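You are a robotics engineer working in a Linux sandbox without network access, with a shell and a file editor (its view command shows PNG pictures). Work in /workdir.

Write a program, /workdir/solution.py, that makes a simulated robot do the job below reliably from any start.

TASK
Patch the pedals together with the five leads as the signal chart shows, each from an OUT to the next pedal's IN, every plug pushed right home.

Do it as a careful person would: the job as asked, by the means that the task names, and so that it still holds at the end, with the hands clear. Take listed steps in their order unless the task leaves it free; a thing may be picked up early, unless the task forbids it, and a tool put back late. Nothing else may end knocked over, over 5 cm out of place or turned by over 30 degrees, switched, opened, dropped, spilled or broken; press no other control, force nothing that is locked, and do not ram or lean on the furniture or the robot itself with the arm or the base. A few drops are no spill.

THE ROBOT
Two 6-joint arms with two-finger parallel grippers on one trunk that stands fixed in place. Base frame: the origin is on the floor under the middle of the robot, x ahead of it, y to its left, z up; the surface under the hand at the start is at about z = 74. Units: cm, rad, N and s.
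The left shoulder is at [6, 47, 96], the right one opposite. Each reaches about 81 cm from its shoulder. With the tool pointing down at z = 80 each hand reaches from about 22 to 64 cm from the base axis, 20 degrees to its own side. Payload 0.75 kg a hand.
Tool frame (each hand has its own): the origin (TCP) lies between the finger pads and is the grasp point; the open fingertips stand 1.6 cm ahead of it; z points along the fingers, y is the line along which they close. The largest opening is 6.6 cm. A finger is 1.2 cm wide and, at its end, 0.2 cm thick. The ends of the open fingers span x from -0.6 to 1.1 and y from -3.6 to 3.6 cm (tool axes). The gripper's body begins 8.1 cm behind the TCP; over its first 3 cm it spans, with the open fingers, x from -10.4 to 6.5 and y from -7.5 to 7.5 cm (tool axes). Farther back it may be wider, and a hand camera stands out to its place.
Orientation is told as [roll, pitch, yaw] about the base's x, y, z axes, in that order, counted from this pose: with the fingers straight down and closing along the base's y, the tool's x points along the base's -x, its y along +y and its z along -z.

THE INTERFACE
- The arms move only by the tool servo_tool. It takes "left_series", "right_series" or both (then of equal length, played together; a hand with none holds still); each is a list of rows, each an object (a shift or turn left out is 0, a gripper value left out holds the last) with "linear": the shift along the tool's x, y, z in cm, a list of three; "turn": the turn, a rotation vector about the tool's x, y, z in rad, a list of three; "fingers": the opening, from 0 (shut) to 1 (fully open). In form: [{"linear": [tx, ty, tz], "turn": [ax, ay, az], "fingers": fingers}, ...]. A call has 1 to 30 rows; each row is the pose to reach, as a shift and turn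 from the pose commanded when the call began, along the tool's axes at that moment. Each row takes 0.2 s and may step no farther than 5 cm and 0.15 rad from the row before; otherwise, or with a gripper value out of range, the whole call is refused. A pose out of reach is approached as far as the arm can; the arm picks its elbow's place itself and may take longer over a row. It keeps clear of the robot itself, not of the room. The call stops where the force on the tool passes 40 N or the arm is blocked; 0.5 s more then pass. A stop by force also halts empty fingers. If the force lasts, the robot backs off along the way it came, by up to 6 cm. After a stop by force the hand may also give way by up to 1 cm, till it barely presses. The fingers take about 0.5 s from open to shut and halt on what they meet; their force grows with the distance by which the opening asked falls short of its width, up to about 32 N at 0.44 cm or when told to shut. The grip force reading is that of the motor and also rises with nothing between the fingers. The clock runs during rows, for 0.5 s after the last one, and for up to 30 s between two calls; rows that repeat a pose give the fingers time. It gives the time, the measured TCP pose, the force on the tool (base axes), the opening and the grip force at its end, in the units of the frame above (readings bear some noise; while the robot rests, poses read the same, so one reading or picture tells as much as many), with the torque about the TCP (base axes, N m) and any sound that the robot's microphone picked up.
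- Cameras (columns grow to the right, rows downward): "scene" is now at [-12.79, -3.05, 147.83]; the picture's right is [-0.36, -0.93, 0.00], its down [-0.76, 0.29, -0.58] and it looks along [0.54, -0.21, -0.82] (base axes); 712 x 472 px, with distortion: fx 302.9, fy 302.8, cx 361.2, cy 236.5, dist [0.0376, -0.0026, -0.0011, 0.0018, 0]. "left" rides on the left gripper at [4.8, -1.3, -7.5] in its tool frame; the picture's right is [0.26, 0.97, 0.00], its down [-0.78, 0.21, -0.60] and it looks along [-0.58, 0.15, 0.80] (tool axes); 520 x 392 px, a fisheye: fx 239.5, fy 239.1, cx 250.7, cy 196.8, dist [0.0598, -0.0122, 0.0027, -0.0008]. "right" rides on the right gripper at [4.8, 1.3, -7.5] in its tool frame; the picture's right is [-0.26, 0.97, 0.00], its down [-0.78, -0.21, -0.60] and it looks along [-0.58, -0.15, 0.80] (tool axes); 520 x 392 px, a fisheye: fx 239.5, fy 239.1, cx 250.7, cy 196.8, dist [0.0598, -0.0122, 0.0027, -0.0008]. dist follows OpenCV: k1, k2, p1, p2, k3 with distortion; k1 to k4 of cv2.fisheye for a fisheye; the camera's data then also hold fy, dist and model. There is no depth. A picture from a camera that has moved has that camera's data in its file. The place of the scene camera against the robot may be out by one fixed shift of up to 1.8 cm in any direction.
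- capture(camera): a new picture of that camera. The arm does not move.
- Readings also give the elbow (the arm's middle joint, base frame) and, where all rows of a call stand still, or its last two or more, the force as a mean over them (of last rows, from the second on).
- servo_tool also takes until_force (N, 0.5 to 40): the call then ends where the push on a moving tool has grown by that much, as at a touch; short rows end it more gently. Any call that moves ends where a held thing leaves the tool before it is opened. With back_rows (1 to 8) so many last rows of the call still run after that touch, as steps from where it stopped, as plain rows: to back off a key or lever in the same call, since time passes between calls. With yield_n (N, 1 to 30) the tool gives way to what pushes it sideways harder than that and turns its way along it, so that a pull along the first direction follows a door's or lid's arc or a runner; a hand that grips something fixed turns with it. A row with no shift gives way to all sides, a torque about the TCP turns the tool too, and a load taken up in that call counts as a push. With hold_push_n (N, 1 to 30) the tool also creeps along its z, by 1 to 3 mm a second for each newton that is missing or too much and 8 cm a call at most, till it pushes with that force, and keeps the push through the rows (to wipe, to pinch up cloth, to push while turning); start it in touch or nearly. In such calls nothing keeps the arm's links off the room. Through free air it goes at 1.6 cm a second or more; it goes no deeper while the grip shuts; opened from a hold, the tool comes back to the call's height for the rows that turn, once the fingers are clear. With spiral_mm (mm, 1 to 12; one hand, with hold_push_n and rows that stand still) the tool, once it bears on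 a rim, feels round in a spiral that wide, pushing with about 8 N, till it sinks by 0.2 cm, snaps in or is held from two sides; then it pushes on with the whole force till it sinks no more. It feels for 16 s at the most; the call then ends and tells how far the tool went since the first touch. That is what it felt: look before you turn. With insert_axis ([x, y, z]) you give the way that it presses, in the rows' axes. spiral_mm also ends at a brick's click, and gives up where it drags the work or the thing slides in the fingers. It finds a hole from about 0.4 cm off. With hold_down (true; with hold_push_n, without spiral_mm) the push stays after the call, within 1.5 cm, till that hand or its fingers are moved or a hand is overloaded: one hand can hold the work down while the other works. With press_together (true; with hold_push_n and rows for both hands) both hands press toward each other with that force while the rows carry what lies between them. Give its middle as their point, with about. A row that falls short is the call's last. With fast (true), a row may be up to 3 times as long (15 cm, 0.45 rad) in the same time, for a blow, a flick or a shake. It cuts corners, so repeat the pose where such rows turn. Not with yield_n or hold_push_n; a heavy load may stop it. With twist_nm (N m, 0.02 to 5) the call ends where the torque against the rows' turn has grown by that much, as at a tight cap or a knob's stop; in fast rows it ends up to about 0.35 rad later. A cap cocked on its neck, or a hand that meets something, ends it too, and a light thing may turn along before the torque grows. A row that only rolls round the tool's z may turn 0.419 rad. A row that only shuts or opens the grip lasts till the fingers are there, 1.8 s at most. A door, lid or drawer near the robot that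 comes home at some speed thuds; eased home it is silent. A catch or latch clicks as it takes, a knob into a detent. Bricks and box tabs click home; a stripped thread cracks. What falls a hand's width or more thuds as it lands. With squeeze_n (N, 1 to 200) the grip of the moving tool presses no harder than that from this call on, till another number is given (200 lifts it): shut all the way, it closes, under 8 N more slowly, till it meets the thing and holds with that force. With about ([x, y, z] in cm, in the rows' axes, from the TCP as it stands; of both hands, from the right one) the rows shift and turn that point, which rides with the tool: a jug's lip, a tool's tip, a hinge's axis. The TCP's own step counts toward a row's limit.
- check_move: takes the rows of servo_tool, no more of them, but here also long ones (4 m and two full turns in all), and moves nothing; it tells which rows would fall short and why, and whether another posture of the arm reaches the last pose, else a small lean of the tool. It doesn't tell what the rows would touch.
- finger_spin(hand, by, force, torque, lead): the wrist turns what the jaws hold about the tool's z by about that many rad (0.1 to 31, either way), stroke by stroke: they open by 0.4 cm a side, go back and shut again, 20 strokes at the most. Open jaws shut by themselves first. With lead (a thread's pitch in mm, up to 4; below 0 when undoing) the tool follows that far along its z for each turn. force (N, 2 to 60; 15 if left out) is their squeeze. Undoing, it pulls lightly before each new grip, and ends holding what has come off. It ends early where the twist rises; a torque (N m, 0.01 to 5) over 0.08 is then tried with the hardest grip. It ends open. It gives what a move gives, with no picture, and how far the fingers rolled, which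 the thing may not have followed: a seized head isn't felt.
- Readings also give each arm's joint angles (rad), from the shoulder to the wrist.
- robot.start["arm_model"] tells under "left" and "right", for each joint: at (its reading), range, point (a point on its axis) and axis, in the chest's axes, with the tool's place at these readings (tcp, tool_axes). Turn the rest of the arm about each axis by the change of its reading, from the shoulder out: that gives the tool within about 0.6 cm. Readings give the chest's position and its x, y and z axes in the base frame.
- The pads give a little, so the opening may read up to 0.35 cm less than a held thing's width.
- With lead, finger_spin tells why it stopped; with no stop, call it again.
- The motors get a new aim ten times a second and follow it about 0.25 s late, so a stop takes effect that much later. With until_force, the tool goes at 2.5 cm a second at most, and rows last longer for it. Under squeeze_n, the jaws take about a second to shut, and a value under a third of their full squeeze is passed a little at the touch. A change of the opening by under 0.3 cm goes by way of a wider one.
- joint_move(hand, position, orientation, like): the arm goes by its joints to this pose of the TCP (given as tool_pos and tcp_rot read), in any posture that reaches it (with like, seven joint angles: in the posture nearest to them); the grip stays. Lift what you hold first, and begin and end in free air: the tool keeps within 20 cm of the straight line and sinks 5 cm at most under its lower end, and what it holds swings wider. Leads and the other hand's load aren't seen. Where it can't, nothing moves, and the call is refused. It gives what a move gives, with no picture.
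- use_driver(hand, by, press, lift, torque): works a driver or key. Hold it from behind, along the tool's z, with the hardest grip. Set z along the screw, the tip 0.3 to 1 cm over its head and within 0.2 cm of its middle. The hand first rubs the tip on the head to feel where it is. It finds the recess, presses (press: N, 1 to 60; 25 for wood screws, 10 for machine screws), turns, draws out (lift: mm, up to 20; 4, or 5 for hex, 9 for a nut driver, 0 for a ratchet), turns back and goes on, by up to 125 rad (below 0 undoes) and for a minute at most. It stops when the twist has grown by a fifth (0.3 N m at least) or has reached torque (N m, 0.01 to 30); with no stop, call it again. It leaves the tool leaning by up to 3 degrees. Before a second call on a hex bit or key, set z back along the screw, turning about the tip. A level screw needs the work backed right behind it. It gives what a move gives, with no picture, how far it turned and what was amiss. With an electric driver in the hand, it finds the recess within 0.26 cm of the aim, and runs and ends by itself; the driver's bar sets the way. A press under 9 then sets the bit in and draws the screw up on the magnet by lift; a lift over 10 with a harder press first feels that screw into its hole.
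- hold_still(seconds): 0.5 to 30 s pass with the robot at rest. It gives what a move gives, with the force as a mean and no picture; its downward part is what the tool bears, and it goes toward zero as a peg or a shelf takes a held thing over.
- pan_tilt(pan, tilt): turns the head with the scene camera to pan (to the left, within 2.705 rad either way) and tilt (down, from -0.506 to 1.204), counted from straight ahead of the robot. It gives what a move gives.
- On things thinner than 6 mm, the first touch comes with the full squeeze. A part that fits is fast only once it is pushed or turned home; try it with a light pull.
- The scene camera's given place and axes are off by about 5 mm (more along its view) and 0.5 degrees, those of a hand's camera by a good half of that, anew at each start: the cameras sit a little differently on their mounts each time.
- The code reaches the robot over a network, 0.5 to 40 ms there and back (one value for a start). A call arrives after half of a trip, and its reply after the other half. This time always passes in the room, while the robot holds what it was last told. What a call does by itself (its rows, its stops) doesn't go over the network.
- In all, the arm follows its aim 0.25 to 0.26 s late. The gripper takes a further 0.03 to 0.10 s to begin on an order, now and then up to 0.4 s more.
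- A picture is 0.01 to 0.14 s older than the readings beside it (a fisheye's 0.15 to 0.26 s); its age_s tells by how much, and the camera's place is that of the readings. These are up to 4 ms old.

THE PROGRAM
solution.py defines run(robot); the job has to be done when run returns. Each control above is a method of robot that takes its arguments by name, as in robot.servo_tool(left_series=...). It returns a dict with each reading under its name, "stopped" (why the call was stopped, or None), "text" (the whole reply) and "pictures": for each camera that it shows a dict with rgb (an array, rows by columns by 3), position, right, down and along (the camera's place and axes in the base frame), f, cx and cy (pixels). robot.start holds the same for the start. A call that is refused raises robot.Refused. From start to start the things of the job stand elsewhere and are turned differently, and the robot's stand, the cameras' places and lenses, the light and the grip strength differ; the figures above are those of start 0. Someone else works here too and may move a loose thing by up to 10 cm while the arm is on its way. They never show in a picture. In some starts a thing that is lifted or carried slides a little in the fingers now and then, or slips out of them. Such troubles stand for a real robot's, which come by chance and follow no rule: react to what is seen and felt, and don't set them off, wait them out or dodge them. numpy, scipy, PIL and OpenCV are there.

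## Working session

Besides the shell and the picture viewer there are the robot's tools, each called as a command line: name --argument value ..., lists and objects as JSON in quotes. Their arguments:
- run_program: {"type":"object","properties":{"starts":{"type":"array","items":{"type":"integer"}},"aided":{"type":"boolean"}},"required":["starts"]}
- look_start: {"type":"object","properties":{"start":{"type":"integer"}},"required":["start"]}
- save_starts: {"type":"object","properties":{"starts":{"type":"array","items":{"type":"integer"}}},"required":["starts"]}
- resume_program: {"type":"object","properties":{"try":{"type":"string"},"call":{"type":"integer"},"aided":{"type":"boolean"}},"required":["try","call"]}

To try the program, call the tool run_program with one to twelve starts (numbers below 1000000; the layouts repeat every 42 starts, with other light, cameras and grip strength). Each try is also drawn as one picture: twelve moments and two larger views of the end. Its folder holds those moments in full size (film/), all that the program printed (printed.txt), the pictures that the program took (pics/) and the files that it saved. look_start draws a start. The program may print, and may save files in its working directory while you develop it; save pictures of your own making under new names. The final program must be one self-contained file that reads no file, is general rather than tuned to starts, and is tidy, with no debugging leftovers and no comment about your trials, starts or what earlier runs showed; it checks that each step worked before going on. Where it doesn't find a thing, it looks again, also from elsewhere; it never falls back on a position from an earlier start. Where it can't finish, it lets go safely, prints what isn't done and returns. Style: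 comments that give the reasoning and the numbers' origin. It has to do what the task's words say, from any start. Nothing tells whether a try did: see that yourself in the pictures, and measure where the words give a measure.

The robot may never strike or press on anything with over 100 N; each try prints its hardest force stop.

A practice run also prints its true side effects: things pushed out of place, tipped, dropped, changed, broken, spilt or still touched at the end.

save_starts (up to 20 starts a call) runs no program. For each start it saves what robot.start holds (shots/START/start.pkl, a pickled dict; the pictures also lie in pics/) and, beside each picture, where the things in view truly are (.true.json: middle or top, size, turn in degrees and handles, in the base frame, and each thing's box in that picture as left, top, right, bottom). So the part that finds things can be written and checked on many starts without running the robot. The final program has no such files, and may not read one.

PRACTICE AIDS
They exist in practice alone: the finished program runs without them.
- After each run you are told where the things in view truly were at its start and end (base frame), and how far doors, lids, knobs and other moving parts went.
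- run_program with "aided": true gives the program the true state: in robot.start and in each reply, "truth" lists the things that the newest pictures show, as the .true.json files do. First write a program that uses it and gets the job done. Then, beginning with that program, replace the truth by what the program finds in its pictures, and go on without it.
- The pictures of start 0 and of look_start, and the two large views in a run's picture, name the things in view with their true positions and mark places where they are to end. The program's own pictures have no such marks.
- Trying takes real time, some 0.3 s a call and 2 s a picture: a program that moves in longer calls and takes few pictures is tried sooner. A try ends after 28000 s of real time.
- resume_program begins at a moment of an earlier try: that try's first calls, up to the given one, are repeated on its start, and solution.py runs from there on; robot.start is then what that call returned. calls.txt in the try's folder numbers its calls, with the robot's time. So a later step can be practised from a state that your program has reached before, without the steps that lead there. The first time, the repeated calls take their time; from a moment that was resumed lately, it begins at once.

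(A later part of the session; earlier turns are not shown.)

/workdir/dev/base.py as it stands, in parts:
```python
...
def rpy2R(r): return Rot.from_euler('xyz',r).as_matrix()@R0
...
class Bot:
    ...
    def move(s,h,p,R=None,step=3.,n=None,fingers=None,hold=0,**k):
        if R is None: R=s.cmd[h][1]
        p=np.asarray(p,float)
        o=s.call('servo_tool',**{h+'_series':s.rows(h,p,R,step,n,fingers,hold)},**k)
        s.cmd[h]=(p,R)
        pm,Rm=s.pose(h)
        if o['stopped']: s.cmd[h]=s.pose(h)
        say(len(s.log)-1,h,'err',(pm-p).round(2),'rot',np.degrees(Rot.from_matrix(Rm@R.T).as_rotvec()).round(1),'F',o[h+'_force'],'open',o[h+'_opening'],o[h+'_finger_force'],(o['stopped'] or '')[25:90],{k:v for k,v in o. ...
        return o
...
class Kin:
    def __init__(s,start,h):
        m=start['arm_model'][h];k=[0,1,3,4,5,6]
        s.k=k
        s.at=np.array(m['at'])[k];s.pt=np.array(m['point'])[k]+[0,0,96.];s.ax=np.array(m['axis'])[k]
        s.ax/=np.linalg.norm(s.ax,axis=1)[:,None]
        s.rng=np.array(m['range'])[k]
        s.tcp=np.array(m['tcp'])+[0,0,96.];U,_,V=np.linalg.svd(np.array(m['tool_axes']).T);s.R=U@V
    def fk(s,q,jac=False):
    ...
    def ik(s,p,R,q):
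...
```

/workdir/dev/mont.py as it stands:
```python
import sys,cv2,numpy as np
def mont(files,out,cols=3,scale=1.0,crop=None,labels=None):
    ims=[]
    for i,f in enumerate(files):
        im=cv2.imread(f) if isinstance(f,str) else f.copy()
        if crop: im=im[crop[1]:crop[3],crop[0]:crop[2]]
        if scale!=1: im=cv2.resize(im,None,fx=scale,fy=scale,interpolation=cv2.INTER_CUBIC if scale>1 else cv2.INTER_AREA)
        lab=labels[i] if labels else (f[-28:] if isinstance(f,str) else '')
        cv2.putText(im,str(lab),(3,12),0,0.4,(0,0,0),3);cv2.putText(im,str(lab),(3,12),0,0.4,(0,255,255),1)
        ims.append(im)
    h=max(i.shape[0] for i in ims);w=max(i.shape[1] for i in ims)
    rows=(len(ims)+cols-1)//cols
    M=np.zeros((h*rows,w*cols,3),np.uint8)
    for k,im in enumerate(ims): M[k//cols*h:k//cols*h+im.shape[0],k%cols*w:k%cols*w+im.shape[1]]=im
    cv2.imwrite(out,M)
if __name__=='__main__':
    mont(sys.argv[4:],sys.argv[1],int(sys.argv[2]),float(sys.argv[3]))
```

View /workdir/start0/pics/000_scene.png

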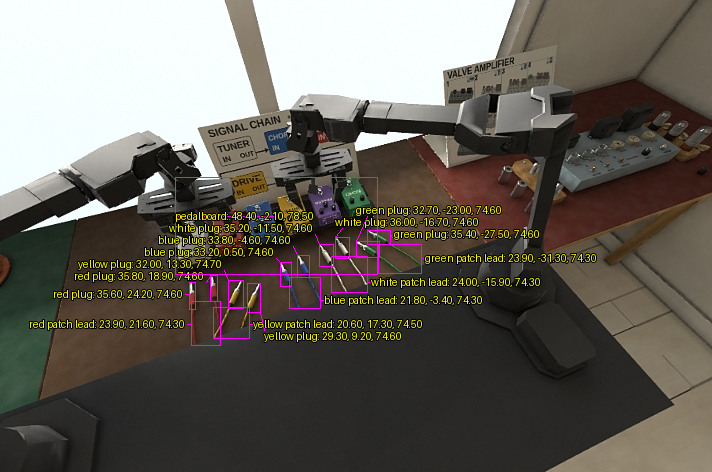

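```bash
cd /workdir; ls runs/*/pics | head -150; cat runs/009_start84/say.txt | cut -c1-220 | head -80; cat runs/010_start84/say.txt | cut -c1-400
```

```text
runs/002_start1/pics:
000_left.json
000_left.png
000_right.json
000_right.png
000_scene.json
000_scene.png

runs/005_start0/pics:
000_left.json
000_left.png
000_right.json
000_right.png
000_scene.json
000_scene.png
003_right.json
003_right.png
006_right.json
006_right.png
008_right.json
008_right.png
010_right.json
010_right.png
012_right.json
012_right.png
015_right.json
015_right.png
017_right.json
017_right.png
019_right.json
019_right.png
023_scene.json
023_scene.png
025_left.json
025_left.png
027_left.json
027_left.png

runs/006_start0/pics:
000_left.json
000_left.png
000_right.json
000_right.png
000_scene.json
000_scene.png
007_right.json
007_right.png
014_right.json
014_right.png
017_right.json
017_right.png
019_right.json
019_right.png
021_right.json
021_right.png
023_scene.json
023_scene.png

runs/007_start0/pics:
000_left.json
000_left.png
000_right.json
000_right.png
000_scene.json
000_scene.png
005_scene.json
005_scene.png
007_left.json
007_left.png
009_left.json
009_left.png
013_left.json
013_left.png
017_left.json
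017_left.png
021_left.json
021_left.png
023_left.json
023_left.png
026_left.json
026_left.png
031_left.json
031_left.png
034_left.json
034_left.png
036_left.json
036_left.png
040_left.json
040_left.png
044_left.json
044_left.png
048_left.json
048_left.png
052_right.json
052_right.png
054_right.json
054_right.png
057_right.json
057_right.png
062_right.json
062_right.png
065_right.json
065_right.png
067_right.json
067_right.png
071_right.json
071_right.png
075_right.json
075_right.png
079_right.json
079_right.png
081_right.json
081_right.png
084_right.json
084_right.png
089_right.json
089_right.png
092_right.json
092_right.png

runs/007_start13/pics:
000_left.json
000_left.png
000_right.json
000_right.png
000_scene.json
000_scene.png
005_scene.json
005_scene.png
007_left.json
007_left.png
009_left.json
009_left.png
013_left.json
013_left.png
017_left.json
017_left.png
021_left.json
021_left.png
023_left.json
023_left.png
026_left.json
026_left.png
031_left.json
031_left.png
034_left.json
034_left.png
036_left.json
036_left.png
040_left.json
1 left t 2.4 cmd [33. 35. 99.] err [ 0.03 -0.12 -0.13] rot [-0.2  1.   0.1] F [10.5, -6.8, 4.1] open 6.62 0.1  
3 capture scene 2.0
      [([36.0, -16.7, 74.6], 9.0, 90), ([35.2, -11.5, 74.6], 9.0, 90)] [([48.4, -2.1], 0.0)]
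4 right t 6.1 cmd [ 33.73 -17.06  81.8 ] err [0.1  0.6  0.55] rot [ 0.9 -0.4  0.1] F [2.3, 3.6, 6.0] open 3.29 0.0  
5 right t 7.2 cmd [ 33.73 -17.06  77.8 ] err [0.14 0.56 0.54] rot [ 0.9 -0.5  0.2] F [2.5, 3.8, 5.6] open 3.29 0.0  
6 right t 8.6 cmd [ 33.59 -17.62  74.86] err [0.17 0.63 0.87] rot [ 1.  -0.6 -0. ] F [-0.2, 3.2, 12.8] open 3.28 0.6  
7 right t 10.1 cmd [ 33.59 -17.62  74.86] err [ 0.36 -0.15  0.85] rot [ 0.1 -0.4 -0.4] F [-3.3, -9.9, 17.3] open 1.16 32.4  
      [([36.1, -16.8, 74.7], 7.0, 91), ([35.2, -11.5, 74.6], 9.0, 90)] [([48.4, -2.1], 0.0)]
8 right t 11.2 cmd [ 33.73 -17.06  80.3 ] err [-0.56 -0.52 -1.07] rot [-1.1  1.  -0.2] F [-1.1, -3.4, -9.5] open 1.15 32.7  
9 right t 12.3 cmd [ 32.4  -14.15  79.65] err [-0.16 -0.14  0.28] rot [ 0.5 -0.  -0.2] F [-5.8, -12.5, 2.4] open 1.15 32.9  
      [([34.4, -13.7, 79.0], -1.0, 90), ([35.1, -11.3, 74.7], -8.0, 90)] [([48.4, -2.1], 0.0)]
10 right t 13.2 cmd [ 34.7 -14.6  79.3] err [-0.32 -0.01  0.32] rot [ 0.1 -0.  -0.1] F [-8.9, -10.4, 3.5] open 1.15 33.1  
      [([36.5, -14.0, 78.6], 0.0, 90), ([35.8, -11.0, 74.7], -7.0, 90)] [([48.4, -2.1], 0.0)]
11 right t 14.1 cmd [ 35.8  -14.75  79.35] err [-0.28  0.09  0.25] rot [ 0.4 -0.  -0.1] F [-8.4, -11.3, 2.5] open 1.15 32.6  
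      [([37.7, -14.1, 78.6], 0.0, 90), ([37.0, -10.6, 74.7], -4.0, 90)] [([48.4, -2.1], 0.0)]
12 right t 15.1 cmd [ 36.5 -14.8  79.4] err [-0.32  0.07  0.24] rot [ 0.4 -0.  -0.1] F [-9.7, -11.3, 3.0] open 1.15 32.6  
      [([38.4, -14.1, 78.7], 0.0, 90), ([37.2, -10.5, 74.7], -3.0, 90)] [([48.4, -2.1], 0.0)]
13 capture right 2.2
      [([41.4, -14.1, 78.6], 0.0, 90), ([40.1, -9.4, 74.7], 2.0, 90)] [([48.4, -2.1], 0.0)]
time: 23.0
left_tool_pos: [32.93, 35.04, 98.87]
left_tcp_rot: [-0.007, 0.014, 0.003]
left_force: [4.2, -1.4, 3.6]
left_mean force: [5.06, -2.64, -0.22]
left_moment: [0.22, 0.38, -0.04]
left_opening: 6.62
left_finger_force: 0.1
left_joint angles: [0.41, -0.173, 0.0, 2.005, 0.012, 1.319, 0.41]
left_elbow: [6.77, 46.5, 126.55]
right_tool_pos: [39.14, -14.63, 79.56]
right_tcp_rot: [-0.004, -0.234, 0.028]
right_force: [1.8, 1.5, 2.2]
right_mean force: [-17.26, -10.7, 2.48]
right_moment: [-0.15, 0.11, -0.1]
right_opening: 1.15
right_finger_force: 33.6
right_joint angles: [0.848, 0.538, 0.0, 1.749, -0.264, 0.714, 1.007]
right_elbow: [19.42, -31.41, 118.76]
right joints allow a turn about the tool's z of: [1.92, -4.014]
the right tool went since the first touch: [0.68, -0.01, -0.01]
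chest position: [0.01, 0.0, 96.01]
chest axes: [[1.0, 0.0, 0.0001], [0.0, 1.0, 0.0], [-0.0001, 0.0, 1.0]]
head pan, tilt: [0.002, 0.848]
stopped in row 3 (right hand): it sank and bears again, or is held from two sides; the commanded pose is now the measured one
15 capture right 2.0
time: 23.0
left_tool_pos: [32.93, 35.04, 98.87]
left_tcp_rot: [-0.007, 0.014, 0.003]
left_force: [4.2, -1.4, 3.6]
left_mean force: [5.06, -2.64, -0.22]
left_moment: [0.22, 0.38, -0.04]
left_opening: 6.62
left_finger_force: 0.1
left_joint angles: [0.41, -0.173, 0.0, 2.005, 0.012, 1.319, 0.41]
left_elbow: [6.77, 46.5, 126.55]
right_tool_pos: [39.14, -14.63, 79.56]
right_tcp_rot: [-0.004, -0.234, 0.028]
right_force: [1.8, 1.5, 2.2]
right_mean force: [-17.26, -10.7, 2.48]
right_moment: [-0.15, 0.11, -0.1]
right_opening: 1.15
right_finger_force: 33.6
right_joint angles: [0.848, 0.538, 0.0, 1.749, -0.264, 0.714, 1.007]
right_elbow: [19.42, -31.41, 118.76]
right joints allow a turn about the tool's z of: [1.92, -4.014]
the right tool went since the first touch: [0.68, -0.01, -0.01]
chest position: [0.01, 0.0, 96.01]
chest axes: [[1.0, 0.0, 0.0001], [0.0, 1.0, 0.0], [-0.0001, 0.0, 1.0]]
head pan, tilt: [0.002, 0.848]
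stopped in row 3 (right hand): it sank and bears again, or is held from two sides; the commanded pose is now the measured one
16 right t 24.5 cmd [ 39.14 -14.63  79.56] err [ 0.    0.   -0.01] rot [ 0.1  0.  -0. ] F [2.4, 1.5, 1.4] open 2.95 0.1  
      [([41.4, -14.1, 78.6], 0.0, 90), ([40.1, -9.4, 74.7], 2.0, 90)] [([48.4, -2.1], 0.0)]
17 capture right 1.7
18 right t 25.7 cmd [ 39.14 -14.63  83.56] err [-0.38 -0.45 -1.4 ] rot [-1.1  1.  -0.1] F [-3.0, -3.5, -9.3] open 2.95 0.1  
      [([41.4, -14.1, 78.6], 0.0, 90), ([40.1, -9.4, 74.7], 2.0, 90)] [([48.4, -2.1], 0.0)]
19 capture right 1.8
20 right t 27.8 cmd [ 33. -30.  95.] err [ 0.29  0.27 -0.14] rot [0.1 0.2 0.1] F [10.0, 9.2, -0.2] open 6.57 0.1  
21 capture scene 1.7
1 capture right 1.9
12 ['time: 25.6', 'right_tool_pos: [39.72, -14.53, 79.54]', 'right_tcp_rot: [-0.009, -0.216, 0.03]', 'right_force: [-25.7, -18.0, 5.6]', 'right_finger_force: 33.7', 'heard: snap']
      [([41.9, -14.1, 78.6], -1.0, 90), ([40.3, -9.3, 74.7], 2.0, 90)] [([48.4, -2.1], 0.0)]
15 ['time: 28.1', 'right_tool_pos: [39.76, -14.52, 79.5]', 'right_tcp_rot: [-0.012, -0.209, 0.03]', 'right_force: [-30.2, -19.5, 8.6]', 'right_finger_force: 32.5']
      [([41.9, -14.1, 78.6], -1.0, 91), ([40.3, -9.3, 74.7], 2.0, 90)] [([48.4, -2.1], 0.0)]
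18 ['time: 30.2', 'right_tool_pos: [39.75, -14.55, 79.47]', 'right_tcp_rot: [-0.017, -0.204, 0.03]', 'right_force: [1.6, 1.3, 2.6]', 'right_finger_force: 32.7', 'stops so far: 1, the hardest at 40 N', 'stopped in row 9 (right hand): the force on the tool passed its limit at 40 N (the readings are from after the stop); the commanded pose is now the measured one']
      [([41.9, -14.1, 78.6], -1.0, 91), ([40.3, -9.3, 74.7], 2.0, 90)] [([48.4, -2.1], 0.0)]
22 ['time: 31.6', 'right_tool_pos: [39.79, -14.53, 79.42]', 'right_tcp_rot: [-0.033, -0.171, 0.028]', 'right_force: [4.9, 5.7, 5.2]', 'right_finger_force: 32.9', 'stops so far: 2, the hardest at 40 N', 'stopped in row 5 (right hand): the force on the tool passed its limit at 40 N (the readings are from after the stop); the commanded pose is now the measured one']
      [([41.9, -14.0, 78.5], -1.0, 92), ([40.3, -9.3, 74.7], 2.0, 90)] [([48.4, -2.1], 0.0)]
26 ['time: 33.0', 'right_tool_pos: [39.83, -14.53, 79.41]', 'right_tcp_rot: [-0.045, -0.149, 0.029]', 'right_force: [7.9, 8.7, 4.5]', 'right_finger_force: 33.5', 'stops so far: 3, the hardest at 40 N', 'stopped in row 5 (right hand): the force on the tool passed its limit at 40 N (the readings are from after the stop); the commanded pose is now the measured one']
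      [([41.9, -14.1, 78.5], -1.0, 92), ([40.3, -9.3, 74.7], 2.0, 90)] [([48.4, -2.1], 0.0)]
7 capture right 1.7
8 right err [ 0.   -0.01  0.01] rot [-0.1  0.1  0.1] F [-0.7, -0.5, 0.3] open 2.96 0.1  
      [([41.9, -14.1, 78.6], -1.0, 91), ([40.3, -9.3, 74.7], 2.0, 90)] [([48.4, -2.1], 0.0)]
9 capture right 2.0
10 right err [-0.38 -0.3  -1.36] rot [-0.8  1.   0.1] F [-1.4, -1.0, -8.8] open 2.96 0.0  
      [([41.9, -14.1, 78.6], -1.0, 91), ([40.3, -9.3, 74.7], 2.0, 90)] [([48.4, -2.1], 0.0)]
11 capture right 1.4
12 right err [-0.16  0.05  0.38] rot [ 0.5 -0.4  0.2] F [-17.7, -12.2, 0.3] open 2.96 0.1  
      [([41.9, -14.1, 78.6], -1.0, 91), ([40.3, -9.3, 74.7], 2.0, 90)] [([48.4, -2.1], 0.0)]
13 capture right 1.6
```

```bash
cd /workdir; ls runs/009_start84/pics runs/010_start84/pics; python3 dev/mont.py tmp/a.png 3 1 runs/009_start84/pics/013_right.png runs/009_start84/pics/015_right.png runs/009_start84/pics/017_right.png runs/009_start84/pics/019_right.png runs/010_start84/pics/*11_right.png runs/010_start84/pics/*13_right.png; python3 dev/mont.py tmp/b.png 2 1 runs/007_start0/pics/005_scene.png runs/007_start8/pics/005_scene.png runs/007_start13/pics/005_scene.png runs/007_start35/pics/005_scene.png
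```

```text
runs/009_start84/pics:
000_left.json
000_left.png
000_right.json
000_right.png
000_scene.json
000_scene.png
003_scene.json
003_scene.png
015_right.json
015_right.png
018_right.json
018_right.png
020_right.json
020_right.png
022_right.json
022_right.png
024_scene.json
024_scene.png

runs/010_start84/pics:
019_right.json
019_right.png
026_right.json
026_right.png
029_right.json
029_right.png
031_right.json
031_right.png
033_right.json
033_right.png[ WARN:0@0.019] global loadsave.cpp:275 findDecoder imread_('runs/009_start84/pics/013_right.png'): can't open/read file: check file path/integrity
[ WARN:0@0.035] global loadsave.cpp:275 findDecoder imread_('runs/009_start84/pics/017_right.png'): can't open/read file: check file path/integrity
[ WARN:0@0.035] global loadsave.cpp:275 findDecoder imread_('runs/009_start84/pics/019_right.png'): can't open/read file: check file path/integrity
[ WARN:0@0.035] global loadsave.cpp:275 findDecoder imread_('runs/010_start84/pics/*11_right.png'): can't open/read file: check file path/integrity
[ WARN:0@0.035] global loadsave.cpp:275 findDecoder imread_('runs/010_start84/pics/*13_right.png'): can't open/read file: check file path/integrity
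Traceback (most recent call last):
  File "/workdir/dev/mont.py", line 17, in <module>
    mont(sys.argv[4:],sys.argv[1],int(sys.argv[2]),float(sys.argv[3]))
    ~~~~^^^^^^^^^^^^^^^^^^^^^^^^^^^^^^^^^^^^^^^^^^^^^^^^^^^^^^^^^^^^^^
  File "/workdir/dev/mont.py", line 11, in mont
    h=max(i.shape[0] for i in ims);w=max(i.shape[1] for i in ims)
  File "/workdir/dev/mont.py", line 11, in <genexpr>
    h=max(i.shape[0] for i in ims);w=max(i.shape[1] for i in ims)
          ^^^^^^^
AttributeError: 'NoneType' object has no attribute 'shape'
```

```bash
cd /workdir; python3 dev/mont.py tmp/a.png 3 1 runs/009_start84/pics/0{15,18,20,22}_right.png runs/010_start84/pics/0{31,33}_right.png
```

```text
(no output)
```

View /workdir/tmp/a.png

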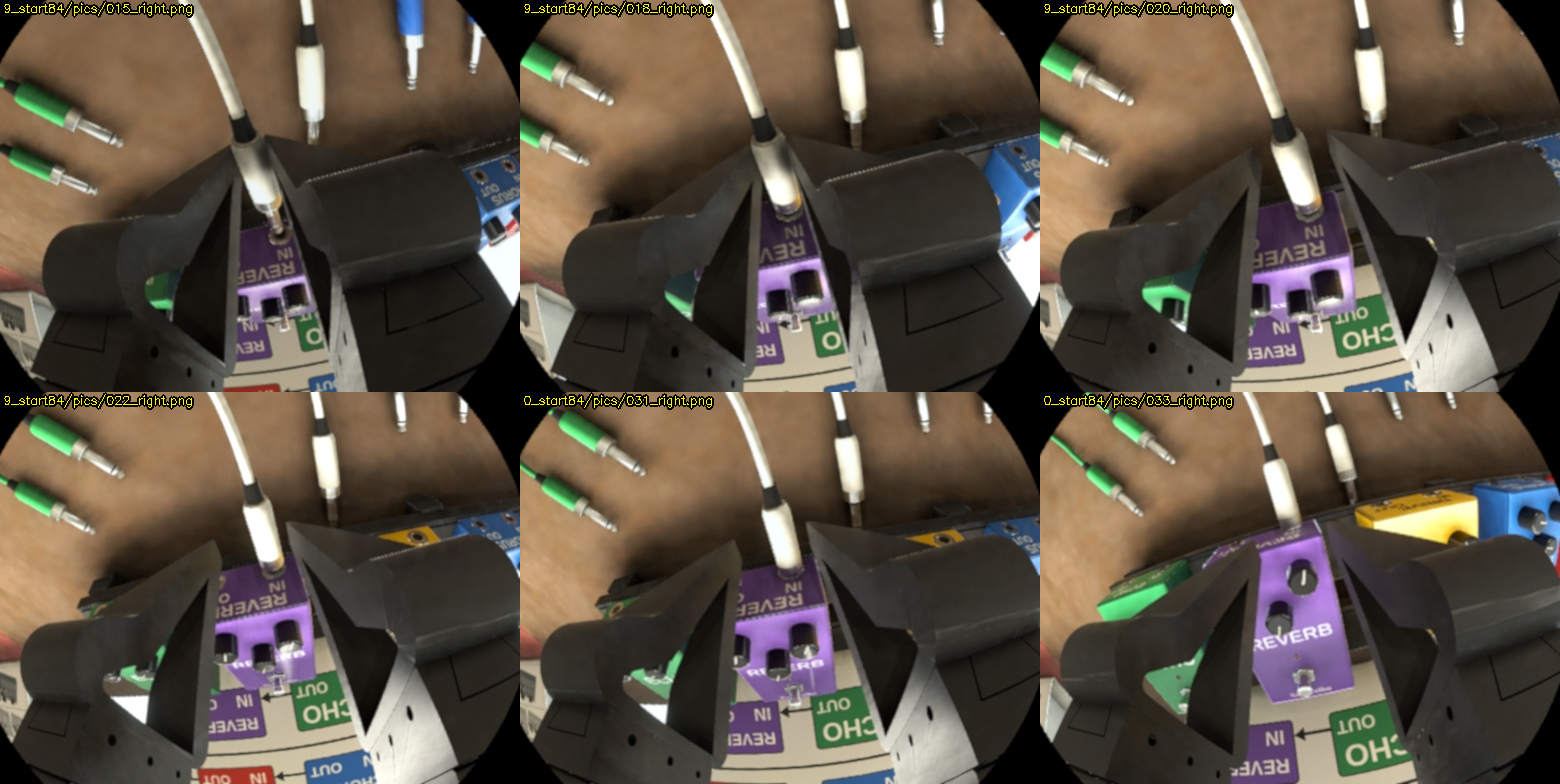

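View /workdir/tmp/b.png

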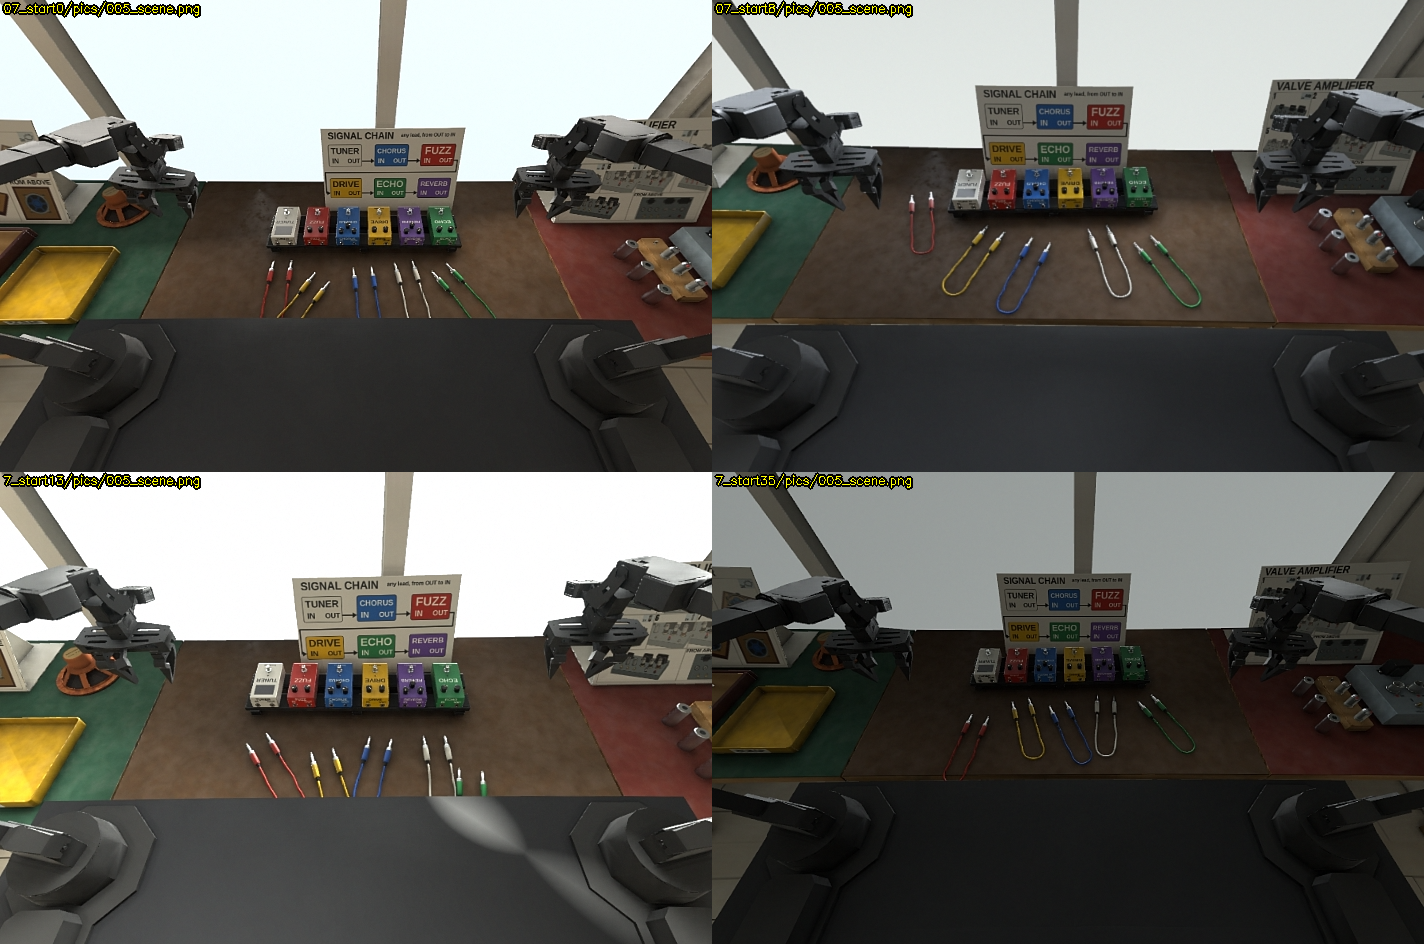

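```bash
cd /workdir; cat > dev/lag.py <<'E'
import sys;sys.path.insert(0,'dev')
from base import *
np.set_printoptions(linewidth=200,suppress=True,precision=2)
D=[]
for f in ['007_start0','007_start8','007_start13','007_start35']:
    L=pickle.load(open(f'runs/{f}/log.pkl','rb'));st=L[0][2]
    for h in('left','right'):
        K=Kin(st,h);cmd=(np.array(st[h+'_tool_pos']),rpy2R(st[h+'_tcp_rot']));qp=np.array(st[h+'_joint angles'])[K.k]
        for n,k,o in L[1:]:
            if n!='servo_tool' or h+'_series' not in k: continue
            r=k[h+'_series'][-1]
            cmd=(cmd[0]+cmd[1]@np.array(r.get('linear',[0,0,0])),cmd[1]@Rot.from_rotvec(r.get('turn',[0,0,0])).as_matrix())
            q=np.array(o[h+'_joint angles'])[K.k]
            pm,Rm=np.array(o[h+'_tool_pos']),rpy2R(o[h+'_tcp_rot'])
            qm,_=K.ik(pm,Rm,q);qc,e=K.ik(*cmd,q)
            if o['stopped'] or 'short' in o['text']: cmd=(pm,Rm);qp=qm;print(f,h,o['text'].split('\n')[-1]);continue
            J=K.fk(qm,True)[2];tau=J[:3].T@np.array(o[h+'_force'])/100+J[3:].T@np.array(o[h+'_moment'])
            D.append((f,h,qm,qm-qp,(qc-qm)*1000,tau,pm));qp=qm
pickle.dump(D,open('tmp/lag.pkl','wb'))
E=np.array([d[4] for d in D]);T=np.array([d[5] for d in D]);Q=np.array([d[2] for d in D]);dQ=np.array([d[3] for d in D])
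for j in range(6):
    A=np.c_[T[:,j],np.ones(len(T))];x=np.linalg.lstsq(A,E[:,j],rcond=None)[0]
    print(j,x,'kp',-1000/x[0],'res',np.std(A@x-E[:,j]),'std',E[:,j].std())
for d in D[:0]: print(d[0],d[1],d[2],np.sign(d[3]),d[4],d[5])
for f in ['007_start0','007_start8','007_start13','007_start35']:
  for h in('left','right'):
    m=np.array([d[0]==f and d[1]==h for d in D])
    print(f,h,[(np.median(E[m&(dQ[:,j]>.02),j]).round(1),np.median(E[m&(dQ[:,j]<-.02),j]).round(1)) for j in range(6)].__repr__().replace('np.float64',''))
print(st['arm_model']['right'])
E
python3 dev/lag.py
```

```text
007_start8 right head pan, tilt: [-0.002, 0.901]
0 [-1.06  0.66] kp 943.0672893438842 res 2.984424036058587 std 3.081274801564245
1 [ 0.55 -5.64] kp -1825.4955160857637 res 15.244039800693276 std 15.270896994167414
2 [-1.79  2.58] kp 558.9309912433368 res 5.772293947454475 std 9.484505772416597
3 [ 6.82 -5.92] kp -146.70904818990226 res 6.73301345563449 std 6.903698535191145
4 [ 0.58 -2.65] kp -1720.7749366957876 res 6.295477167946111 std 6.466651588881567
5 [28.66  3.48] kp -34.88619012212572 res 6.687583253118017 std 6.874367062983955
007_start0 left [((5.0), (-2.0)), ((13.0), (-14.2)), ((8.0), (-6.2)), ((1.9), (-3.8)), ((2.4), (-5.3)), ((5.9), (-3.7))]
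007_start0 right [((2.2), (-3.0)), ((14.5), (-17.0)), ((10.9), (-6.4)), ((3.4), (-10.3)), ((2.1), (-6.0)), ((8.2), (-2.3))]
007_start8 left [((2.0), (-1.7)), ((9.4), (-15.1)), ((6.5), (-5.3)), ((-0.3), (-8.0)), ((3.7), (-6.7)), ((7.4), (-0.6))]
007_start8 right [((3.2), (-1.3)), ((9.1), (-24.9)), ((10.9), (-6.8)), ((-4.7), (-14.3)), ((5.4), (-8.2)), ((11.4), (2.0))]
007_start13 left [((4.7), (-1.3)), ((11.1), (-19.5)), ((11.6), (-6.3)), ((-1.1), (-12.0)), ((2.3), (-5.0)), ((9.4), (0.8))]
007_start13 right [((1.9), (-3.0)), ((13.8), (-20.4)), ((9.0), (-7.8)), ((5.0), (-5.5)), ((4.5), (-5.9)), ((2.7), (-0.7))]
007_start35 left [((2.3), (-1.8)), ((9.4), (-12.2)), ((8.8), (-4.8)), ((-5.9), (-12.3)), ((0.9), (-7.0)), ((10.4), (3.6))]
007_start35 right [((3.4), (-1.0)), ((7.7), (-22.6)), ((9.3), (-1.4)), ((-4.3), (-14.1)), ((2.1), (-4.2)), ((7.8), (-0.5))]
{'at': [0.92276, 0.37577, 0.0, 1.14581, -0.00017, 1.63276, 0.92241], 'range': [[-3.05433, 3.05433], [-1.81514, 1.22173], [0.0, 0.0], [0.03491, 3.10669], [-3.05433, 3.05433], [-1.8326, 2.19911], [-3.05433, 3.05433]], 'point': [[6.0, -47.0, -4.81], [6.0, -47.0, 0.0], [6.0, -47.0, 0.0], [15.99, -33.81, 25.72], [28.05, -17.88, 26.71], [34.08, -9.92, 27.2], [34.0, -10.02, 16.72]], 'axis': [[0.0, 0.0, 1.0], [-0.7973, 0.6036, 0.0], [0.0, 0.0, 0.0], [-0.7973, 0.6036, 0.0], [0.6029, 0.7963, 0.0493], [-0.7973, 0.6036, -0.0002], [-0.0075, -0.0102, -0.9999]], 'slides': [False, False, False, False, False, False, False], 'tcp': [33.93, -10.12, 7.23], 'tool_axes': [[-1.0, 0.0005, 0.0067], [0.0005, 0.9999, -0.0102], [-0.0067, -0.0102, -0.9999]]}
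```

```bash
cd /workdir; python3 - <<'E'
import pickle,numpy as np
np.set_printoptions(linewidth=200,suppress=True,precision=2)
D=pickle.load(open('tmp/lag.pkl','rb'))
for d in D:
    if d[0]=='007_start0' and d[1]=='right': print(d[6].round(0),(d[3]*1000).round(0),d[4].round(1),d[5])
E
```

```text
[ 36. -40.  99.] [-674. -424.  563.    9. -134. -678.] [ -2.9 -18.    5.4  -8.5  -4.9   2.2] [ 0.22 -0.68 -5.1   0.11 -2.53 -0.03]
[ 36. -26.  91.] [ 480.  145.  144. -235. -510.  633.] [ 1.1 17.1  6.  -9.6 -6.   2. ] [-0.11 -2.18 -2.19 -0.2  -0.14  0.03]
[ 36. -26.  81.] [  -0.  241.   98. -136. -329.  166.] [  1.6  17.4   5.4 -10.6  -1.4   5.2] [-0.22 -2.53 -3.06 -0.22 -0.66  0.07]
[ 37. -27.  80.] [-13.  43. -12. -99.   0.  25.] [ -2.8  15.6  -8.2 -18.9   0.3  18.3] [-0.27  0.37  4.15  0.4   1.96  0.05]
[ 36. -26.  79.] [  1.  -5.   4. 102.   3. -42.] [ -0.3 -17.1  11.4  -2.6  -3.4   1. ] [ 0.35  0.78 -3.84 -0.29 -2.23 -0.05]
[ 36. -25.  80.] [ 37.  -0. -24. -12.  47.  48.] [  5.6 -15.4  -6.3 -14.2   4.7  18.3] [-0.24  3.53  3.12  0.29  0.48  0.01]
[ 35. -26.  79.] [-13.  -7.  49. -27. -62.   7.] [ -3.6 -17.1   9.1 -10.   -2.7   4.1] [ 0.27  0.61 -3.95 -0.12 -1.88  0.12]
[ 37. -25.  80.] [ -41.    0.  -59.  151.   23. -223.] [ -3.  -11.   -6.3 -10.3   1.1   8.5] [ 0.28  3.16  3.54  0.21  0.85 -0.05]
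[ 36. -26.  80.] [  30.   -1.   33. -142.  -18.  223.] [  2.5   2.   14.6 -22.4  -9.9  21.1] [-0.43 -1.78 -3.4  -0.32 -0.95  0.05]
[ 40. -26.  81.] [  18.   -1.   29. -614.  -64.  568.] [ -1.4 -10.6  10.9 -13.9  -9.5   8.2] [-0.13  0.19 -3.4  -0.43 -0.84  0.07]
[ 36. -16.  80.] [ 165.  128. -288.  656.  231. -466.] [ 1.2 14.8 -8.6  4.   0.3 -5.6] [-1.    1.11  4.96  0.19  2.34 -0.02]
[ 36. -16.  80.] [  3.  24. -17.  21. -15.  28.] [ 4.  14.2 -7.1 -4.2 -8.4 12.1] [-0.48  1.09  5.07  0.18  2.93 -0.07]
[ 36. -16.  80.] [ -6.   0.   8. -32. -10. -27.] [-5.7 -7.7 10.2 -1.8 -8.6 -6. ] [ 0.53 -0.59 -3.25 -0.08 -1.59  0.08]
[ 35. -17.  78.] [  3.  -4.  66.   2. -75. -26.] [  1.9 -24.9  14.6  -0.3 -11.7  -1.9] [ 0.28  0.28 -4.43 -0.38 -2.2  -0.06]
[ 36. -16.  80.] [  2.  -1. -66.   7. 101.   7.] [ 2.6  1.1 -9.7 -0.9  5.1  0.8] [-0.61  2.19  4.42  0.12  1.72 -0.11]
[ 35. -15.  81.] [ 39.   1. -47.  26.  75.  31.] [ 0.2  2.2 -6.4  5.1  1.4  0.2] [-0.6   1.97  5.01  0.18  2.17 -0.12]
[ 36. -16.  80.] [-40.   0.  25.   9. -59. -32.] [ -3.7   8.6  14.3  -3.7 -14.6  -1.6] [ 0.96 -2.11 -2.64 -0.06 -0.76 -0.01]
[ 40. -16.  81.] [  14.   -1.   35. -484.  -82.  412.] [  3.3  -4.3  10.3 -17.   -4.   13.4] [ 0.12 -1.07 -3.67 -0.54 -1.14  0.07]
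[36. -7. 80.] [ 109.  178. -375.  492.  258. -343.] [ 3.6 12.2 -7.   5.4  2.1 -2.8] [-0.73  1.48  5.62  0.31  3.02 -0.05]
[37. -7. 80.] [ -1.   0.  34. -63. -98.  81.] [ 0.5  9.4 15.1 -9.5 -8.5 15.2] [ 0.7  -3.24 -3.27 -0.14 -0.89  0.05]
[36. -7. 81.] [  -8.    1.  -46.   83.  107. -111.] [ -4.7   5.4  -1.7   8.4  -0.8 -11.3] [ 0.17  1.54  5.23  0.48  2.72 -0.05]
[35. -6. 79.] [ 33.  41.  -7. -47. -16.  79.] [ 2.8 11.3 -6.2  0.  -5.8 -1.9] [-1.43  1.16  5.41  0.27  3.59  0.02]
[35. -7. 79.] [-16. -11.  15.  37.  13. -53.] [ -3.4 -28.1  10.3   7.4  -0.2 -10.4] [ 1.52  0.08 -5.12 -0.1  -3.59 -0.03]
[37. -6. 81.] [ -17.   21. -111.   34.   93.  -24.] [-3.  10.1 -5.3  2.8  3.  -8.2] [-0.37  1.3   5.42  0.36  3.17 -0.  ]
[35. -7. 79.] [ 21.  -9.  93. -27. -92.  24.] [  1.9 -31.6  15.8  -5.6 -13.1   5.6] [ 0.68  0.44 -4.86 -0.14 -3.19  0.04]
[40. -7. 80.] [   5.   -6.   28. -369.  -72.  273.] [  1.9 -26.5  11.2 -10.7  -4.8   7.3] [ 1.6  -0.23 -5.2  -0.57 -3.09  0.03]
[ 36. -40.  98.] [ -810.  -779.   406.   669.   538. -1263.] [  2.3 -16.  -11.4  -9.9   8.    6.9] [ 0.29  2.66  2.91  0.11 -0.1  -0.02]
```

```bash
cd /workdir; cat > dev/motion.py <<'E'
import numpy as np, cv2, pickle, time
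from scipy.spatial.transform import Rotation as Rot
R0=np.diag([-1.,1.,-1.]);UP=np.array([0,0,1.])
def rpy2R(r): return Rot.from_euler('xyz',r).as_matrix()@R0
def R2rpy(R): return Rot.from_matrix(R@R0).as_euler('xyz')
def rot(v): return cv2.Rodrigues(np.asarray(v,float))[0]
def rotvec(R): return Rot.from_matrix(R).as_rotvec()
def ori(pitch=0,yaw=0,roll=0): return rot([0,0,np.radians(yaw)])@rot([np.radians(roll),0,0])@rot([0,-np.radians(pitch),0])@R0
def head(a): return np.array([np.cos(np.radians(a)),np.sin(np.radians(a)),0])
LOGF=None
def say(*a):
    global LOGF
    if LOGF is None: LOGF=open('say.txt','w')
    print(*a,file=LOGF,flush=True)
class Bot:
    def __init__(s,robot):
        s.r=robot;s.last=robot.start;s.log=[('start',{},robot.start)];s.notes=[]
        s.arm={h:Arm(s,h) for h in('left','right')}
    def call(s,name,**k):
        o=getattr(s.r,name)(**k)
        s.log.append((name,k,o))
        if 'left_tool_pos' in o: s.last=o
        return o
    def snap(s,c,tag=''):
        o=s.call('capture',camera=c);o['tag']=tag;say(len(s.log)-1,'capture',c,tag);return o['pictures'][c]
    def save(s):
        for n,k,o in s.log:
            for p in (o.get('pictures') or {}).values():
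                p['png']=cv2.imencode('.png',p.pop('rgb'))[1]
        pickle.dump(s.log,open('log.pkl','wb'))
class Arm:
    K=[0,1,3,4,5,6]
    def __init__(s,bot,h):
        s.bot=bot;s.h=h;m=bot.last['arm_model'][h];k=s.K;s.side=1 if h=='left' else -1
        s.at=np.array(m['at'])[k];s.pt=np.array(m['point'])[k]+[0,0,96.];s.ax=np.array(m['axis'])[k]
        s.ax/=np.linalg.norm(s.ax,axis=1)[:,None]
        s.rng=np.array(m['range'])[k]
        s.tcp=np.array(m['tcp'])+[0,0,96.];U,_,V=np.linalg.svd(np.array(m['tool_axes']).T);s.R=U@V
        s.lag={1:np.array([3,11,9,3,3,4])*1e-3,-1:np.array([-2,-20,-6,-5,-6,-3])*1e-3}
        s.cmd=s.pose()
    def get(s,k): return s.bot.last[s.h+'_'+k]
    def pose(s): return np.array(s.get('tool_pos'),float),rpy2R(s.get('tcp_rot'))
    def joints(s): return s.ik(*s.pose(),np.array(s.get('joint angles'))[s.K])[0]
    def fk(s,q,jac=False):
        R=np.eye(3);t=np.zeros(3);P=[];A=[]
        for i in range(6):
            P.append(R@s.pt[i]+t);A.append(R@s.ax[i])
            Ri=rot(s.ax[i]*(q[i]-s.at[i]))
            t=t+R@(s.pt[i]-Ri@s.pt[i]);R=R@Ri
        p=R@s.tcp+t
        if not jac: return p,R@s.R
        A=np.array(A);J=np.vstack([np.cross(A,p-np.array(P)).T,A.T])
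        return p,R@s.R,J
    def ik(s,p,R,q):
        q=np.array(q,float)
        for _ in range(40):
            p1,R1,J=s.fk(q,True)
            e=np.r_[p-p1,20*rotvec(R@R1.T)];J[3:]*=20
            if np.linalg.norm(e)<1e-4:break
            dq=np.linalg.solve(J.T@J+.05*np.eye(6),J.T@e)
            q=np.clip(q+dq*min(1,.4/np.abs(dq).max()),s.rng[:,0],s.rng[:,1])
        return q,np.linalg.norm(e)
    def stretch(s,p,R): return np.linalg.norm(p-20*R[:,2]-s.pt[1])
    def servo(s,poses,fingers=None,**k):
        p0,Rc=s.cmd
        rows=[{'linear':(Rc.T@(p-p0)).tolist(),'turn':rotvec(Rc.T@R).tolist()} for p,R in poses]
        if fingers is not None:
            for r in rows: r['fingers']=fingers
        o=s.bot.call('servo_tool',**{s.h+'_series':rows},**k)
        s.cmd=s.pose() if o['stopped'] or 'commanded pose is now' in o['text'] else poses[-1]
        extra=[l for l in o['text'].split('\n') if not l.startswith(('left','right','chest','head','time'))]
        if extra: say('     |',' | '.join(extra)[:260])
        return o
    def go(s,p,R=None,via=(),step=3.,fingers=None,hold=1,learn=True,**k):
        p0,Ra=s.pose();q=q0=s.joints();qc=s.ik(*s.cmd,q)[0]
        R=Ra if R is None else R;p=np.asarray(p,float)
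        poses=[];way=np.zeros(6,int);qs=q.copy()
        for p1,R1 in list(via)+[(p,R)]:
            rv=rotvec(R1@Ra.T);n=int(max(1,np.ceil(np.linalg.norm(p1-p0)/step),np.ceil(np.linalg.norm(rv)/.09)))
            for i in range(1,n+1):
                q=s.ik(p0+(p1-p0)*i/n,rot(rv*i/n)@Ra,q)[0]
                for j in range(6):
                    d=q[j]-qs[j]
                    if abs(d)>(.0008,.0008,.001,.002,.002,.003)[j]:
                        way[j]=np.sign(d);qs[j]=q[j];qc[j]=q[j]+s.lag[way[j]][j]
                poses.append(s.fk(qc))
            p0,Ra=p1,R1
        poses+=poses[-1:]*hold
        while poses:
            o=s.servo(poses[:30],fingers,**k);poses=poses[30:]
            if o['stopped']:break
        qm=s.joints()
        if learn and not o['stopped']:
            for j in np.flatnonzero(way):
                stuck=abs(qm[j]-q0[j])<.0005
                s.lag[way[j]][j]=qc[j]-qm[j]+(way[j]*.002 if stuck else 0)
        pm,Rm=s.pose()
        say(len(s.bot.log)-1,s.h,'to',p.round(1),'err',(pm-p).round(2),'rot',np.degrees(rotvec(Rm@R.T)).round(1),'dq',((qm-q)*1e3).round(0),'lag',((qc-qm)*1e3).round(0),'F',s.get('force'),'op',s.get('opening'))
        return o
    def settle(s,p,R,tol=.08,tries=3,**k):
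        for _ in range(tries):
            o=s.go(p,R,**k);k.pop('via',None)
            if o['stopped'] or np.linalg.norm(s.pose()[0]-p)<tol:break
        return o
    def fingers(s,f,n=4): return s.servo([s.cmd]*n,f)
E
cat > dev/a1.py <<'E'
np.set_printoptions(suppress=True,linewidth=250)
def truth(b): return next(o['truth'] for n,k,o in b.log[::-1] if o.get('truth'))
def plugs(b,name):
    return [(np.array(x['centre']),x['yaw']+90,x['tilt']) for x in truth(b) if x['name']==name+' plug']
def nearest(b,name,p):
    P=plugs(b,name);return min(P,key=lambda x:np.linalg.norm(x[0]-p))
def show(b,name): say('       T',[(x[0].tolist(),x[1],x[2]) for x in plugs(b,name)],[(x['centre'][:2],x['yaw']+90) for x in truth(b) if x['name']=='pedalboard'])
def jack(b,y):
    pb=[x for x in truth(b) if x['name']=='pedalboard'][0];a=pb['yaw']+90
    c=np.array(pb['centre'])-6*head(a)+y*head(a+90);c[2]=78.6;return c,a
def choose(b,c,a,J,ja):
    best=None
    for h,A in b.arm.items():
        for pitch in(-10,0,10,20,30):
          for r0 in(0,10):
            for r1 in(0,10,20,30):
                g=c-1.8*head(a);g[2]=75.8
                R=ori(pitch,a,-A.side*r0);back=g-8.1*R[:,2]+7.5*R[:,0]
                d0=A.stretch(g,R);d1=A.stretch(J-1.3*head(ja)+1.15*UP,ori(pitch,ja,-A.side*r1))
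                cost=max(0,d0-52)**2*.1+max(0,d1-50)**2*.1+(pitch-18)**2*.01+r0*.15+r1**2*.003+max(0,20-back[0])*(back[2]<85)*5+100*(max(d0,d1)>60)
                if best is None or cost<best[0]:best=(cost,h,pitch,-A.side*r0,-A.side*r1,d0,d1)
    say('choose',best);return best[1:5]
def park(A):
    p,R=A.pose()
    A.go([34,A.side*38,98],ori(),via=[(np.r_[p[:2],max(p[2],90)],R)],step=4)
def put(b,name,near,y,high):
    c,a,_=nearest(b,name,near);J,ja=jack(b,y);u=head(ja)
    h,pitch,r0,r1=choose(b,c,a,J,ja);A=b.arm[h]
    O=b.arm['left' if h=='right' else 'right']
    if abs(O.pose()[0][1])<36: park(O)
    g=c-1.8*head(a);g[2]=75.8;R=ori(pitch,a,r0);p=A.pose()[0]
    A.go(g+6*UP,R,via=[(np.r_[g[:2],max(p[2],86)],R)],fingers=.45);b.snap(h,'hover '+name)
    c,a,_=nearest(b,name,c);g=c-1.8*head(a);g[2]=75.8;R=ori(pitch,a,r0)
    A.settle(g+2*UP,R,tol=.2,step=2);b.snap(h,'low '+name);show(b,name)
    o=A.go(g-1.5*UP,R,step=.18,until_force=7,learn=False,hold=0)
    A.fingers(0);show(b,name);say('  grip',A.get('opening'),A.get('finger_force'),A.pose()[0])
    if not .9<A.get('opening')<1.4: A.fingers(.45);A.go(g+8*UP);return False
    R1=ori(pitch,ja,r1);c=nearest(b,name,c)[0];loc=A.pose()[1].T@(c+3.5*head(a)-A.pose()[0])
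    t=J-2.5*u-R1@loc
    A.go(g+high*UP,R,step=2);show(b,name)
    A.go(t+(high-4)*UP,R1,step=2);show(b,name)
    A.go(t,R1,step=1.5);show(b,name)
    for gap in(2.,.6):
        c,a,tl=nearest(b,name,J-5*u);tip=c+3.5*head(a);p,R=A.pose();loc=R.T@(tip-p)
        R1=rot(UP*np.radians(ja-a))@R if gap>1 else R1
        A.settle(J-gap*u-R1@loc,R1,step=.7);b.snap(h,'gap '+name);show(b,name)
    ax=A.cmd[1].T@u
    o=A.servo([A.cmd]*3,hold_push_n=12,spiral_mm=4,insert_axis=ax.tolist());show(b,name);say('  F',A.get('force'),A.pose()[0])
    for f in(12,14):
        if 'snap' in o['text']:break
        o=A.servo([A.cmd]*10,hold_push_n=f,insert_axis=(A.cmd[1].T@u).tolist());show(b,name);say('  F',A.get('force'),A.pose()[0]);A.cmd=A.pose()
    ok='snap' in o['text'];say('RESULT',name,y,ok,(nearest(b,name,J)[0]-J)@u)
    b.snap(h,'home '+name)
    A.fingers(.4);p,R=A.pose();A.go(p+7*UP,R,step=2,learn=False);show(b,name)
    return ok
def run(robot):
    b=Bot(robot)
    try:
        for A in b.arm.values(): A.go([34,A.side*38,98],ori(),step=4)
        b.call('pan_tilt',pan=0,tilt=.9);b.snap('scene')
        res=[]
        for name,first,ya,yb in(('yellow',-1,2.8,15.6),('blue',1,12,-2.8),('red',-1,21.2,6.4),('white',-1,-21.2,-6.4),('green',1,-12,-24.8)):
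            P=sorted(plugs(b,name),key=lambda x:-first*x[0][1])
            res.append(put(b,name,P[0][0],ya,HIGH))
            J=jack(b,ya)[0];P=sorted(plugs(b,name),key=lambda x:-np.linalg.norm(x[0]-J))
            res.append(put(b,name,P[0][0],yb,8))
            b.snap('scene')
        for A in b.arm.values(): park(A)
        b.snap('scene');print(res)
    finally: b.save()
HIGH=10
E
cat dev/motion.py dev/a1.py > solution.py
```

```text
(no output)
```

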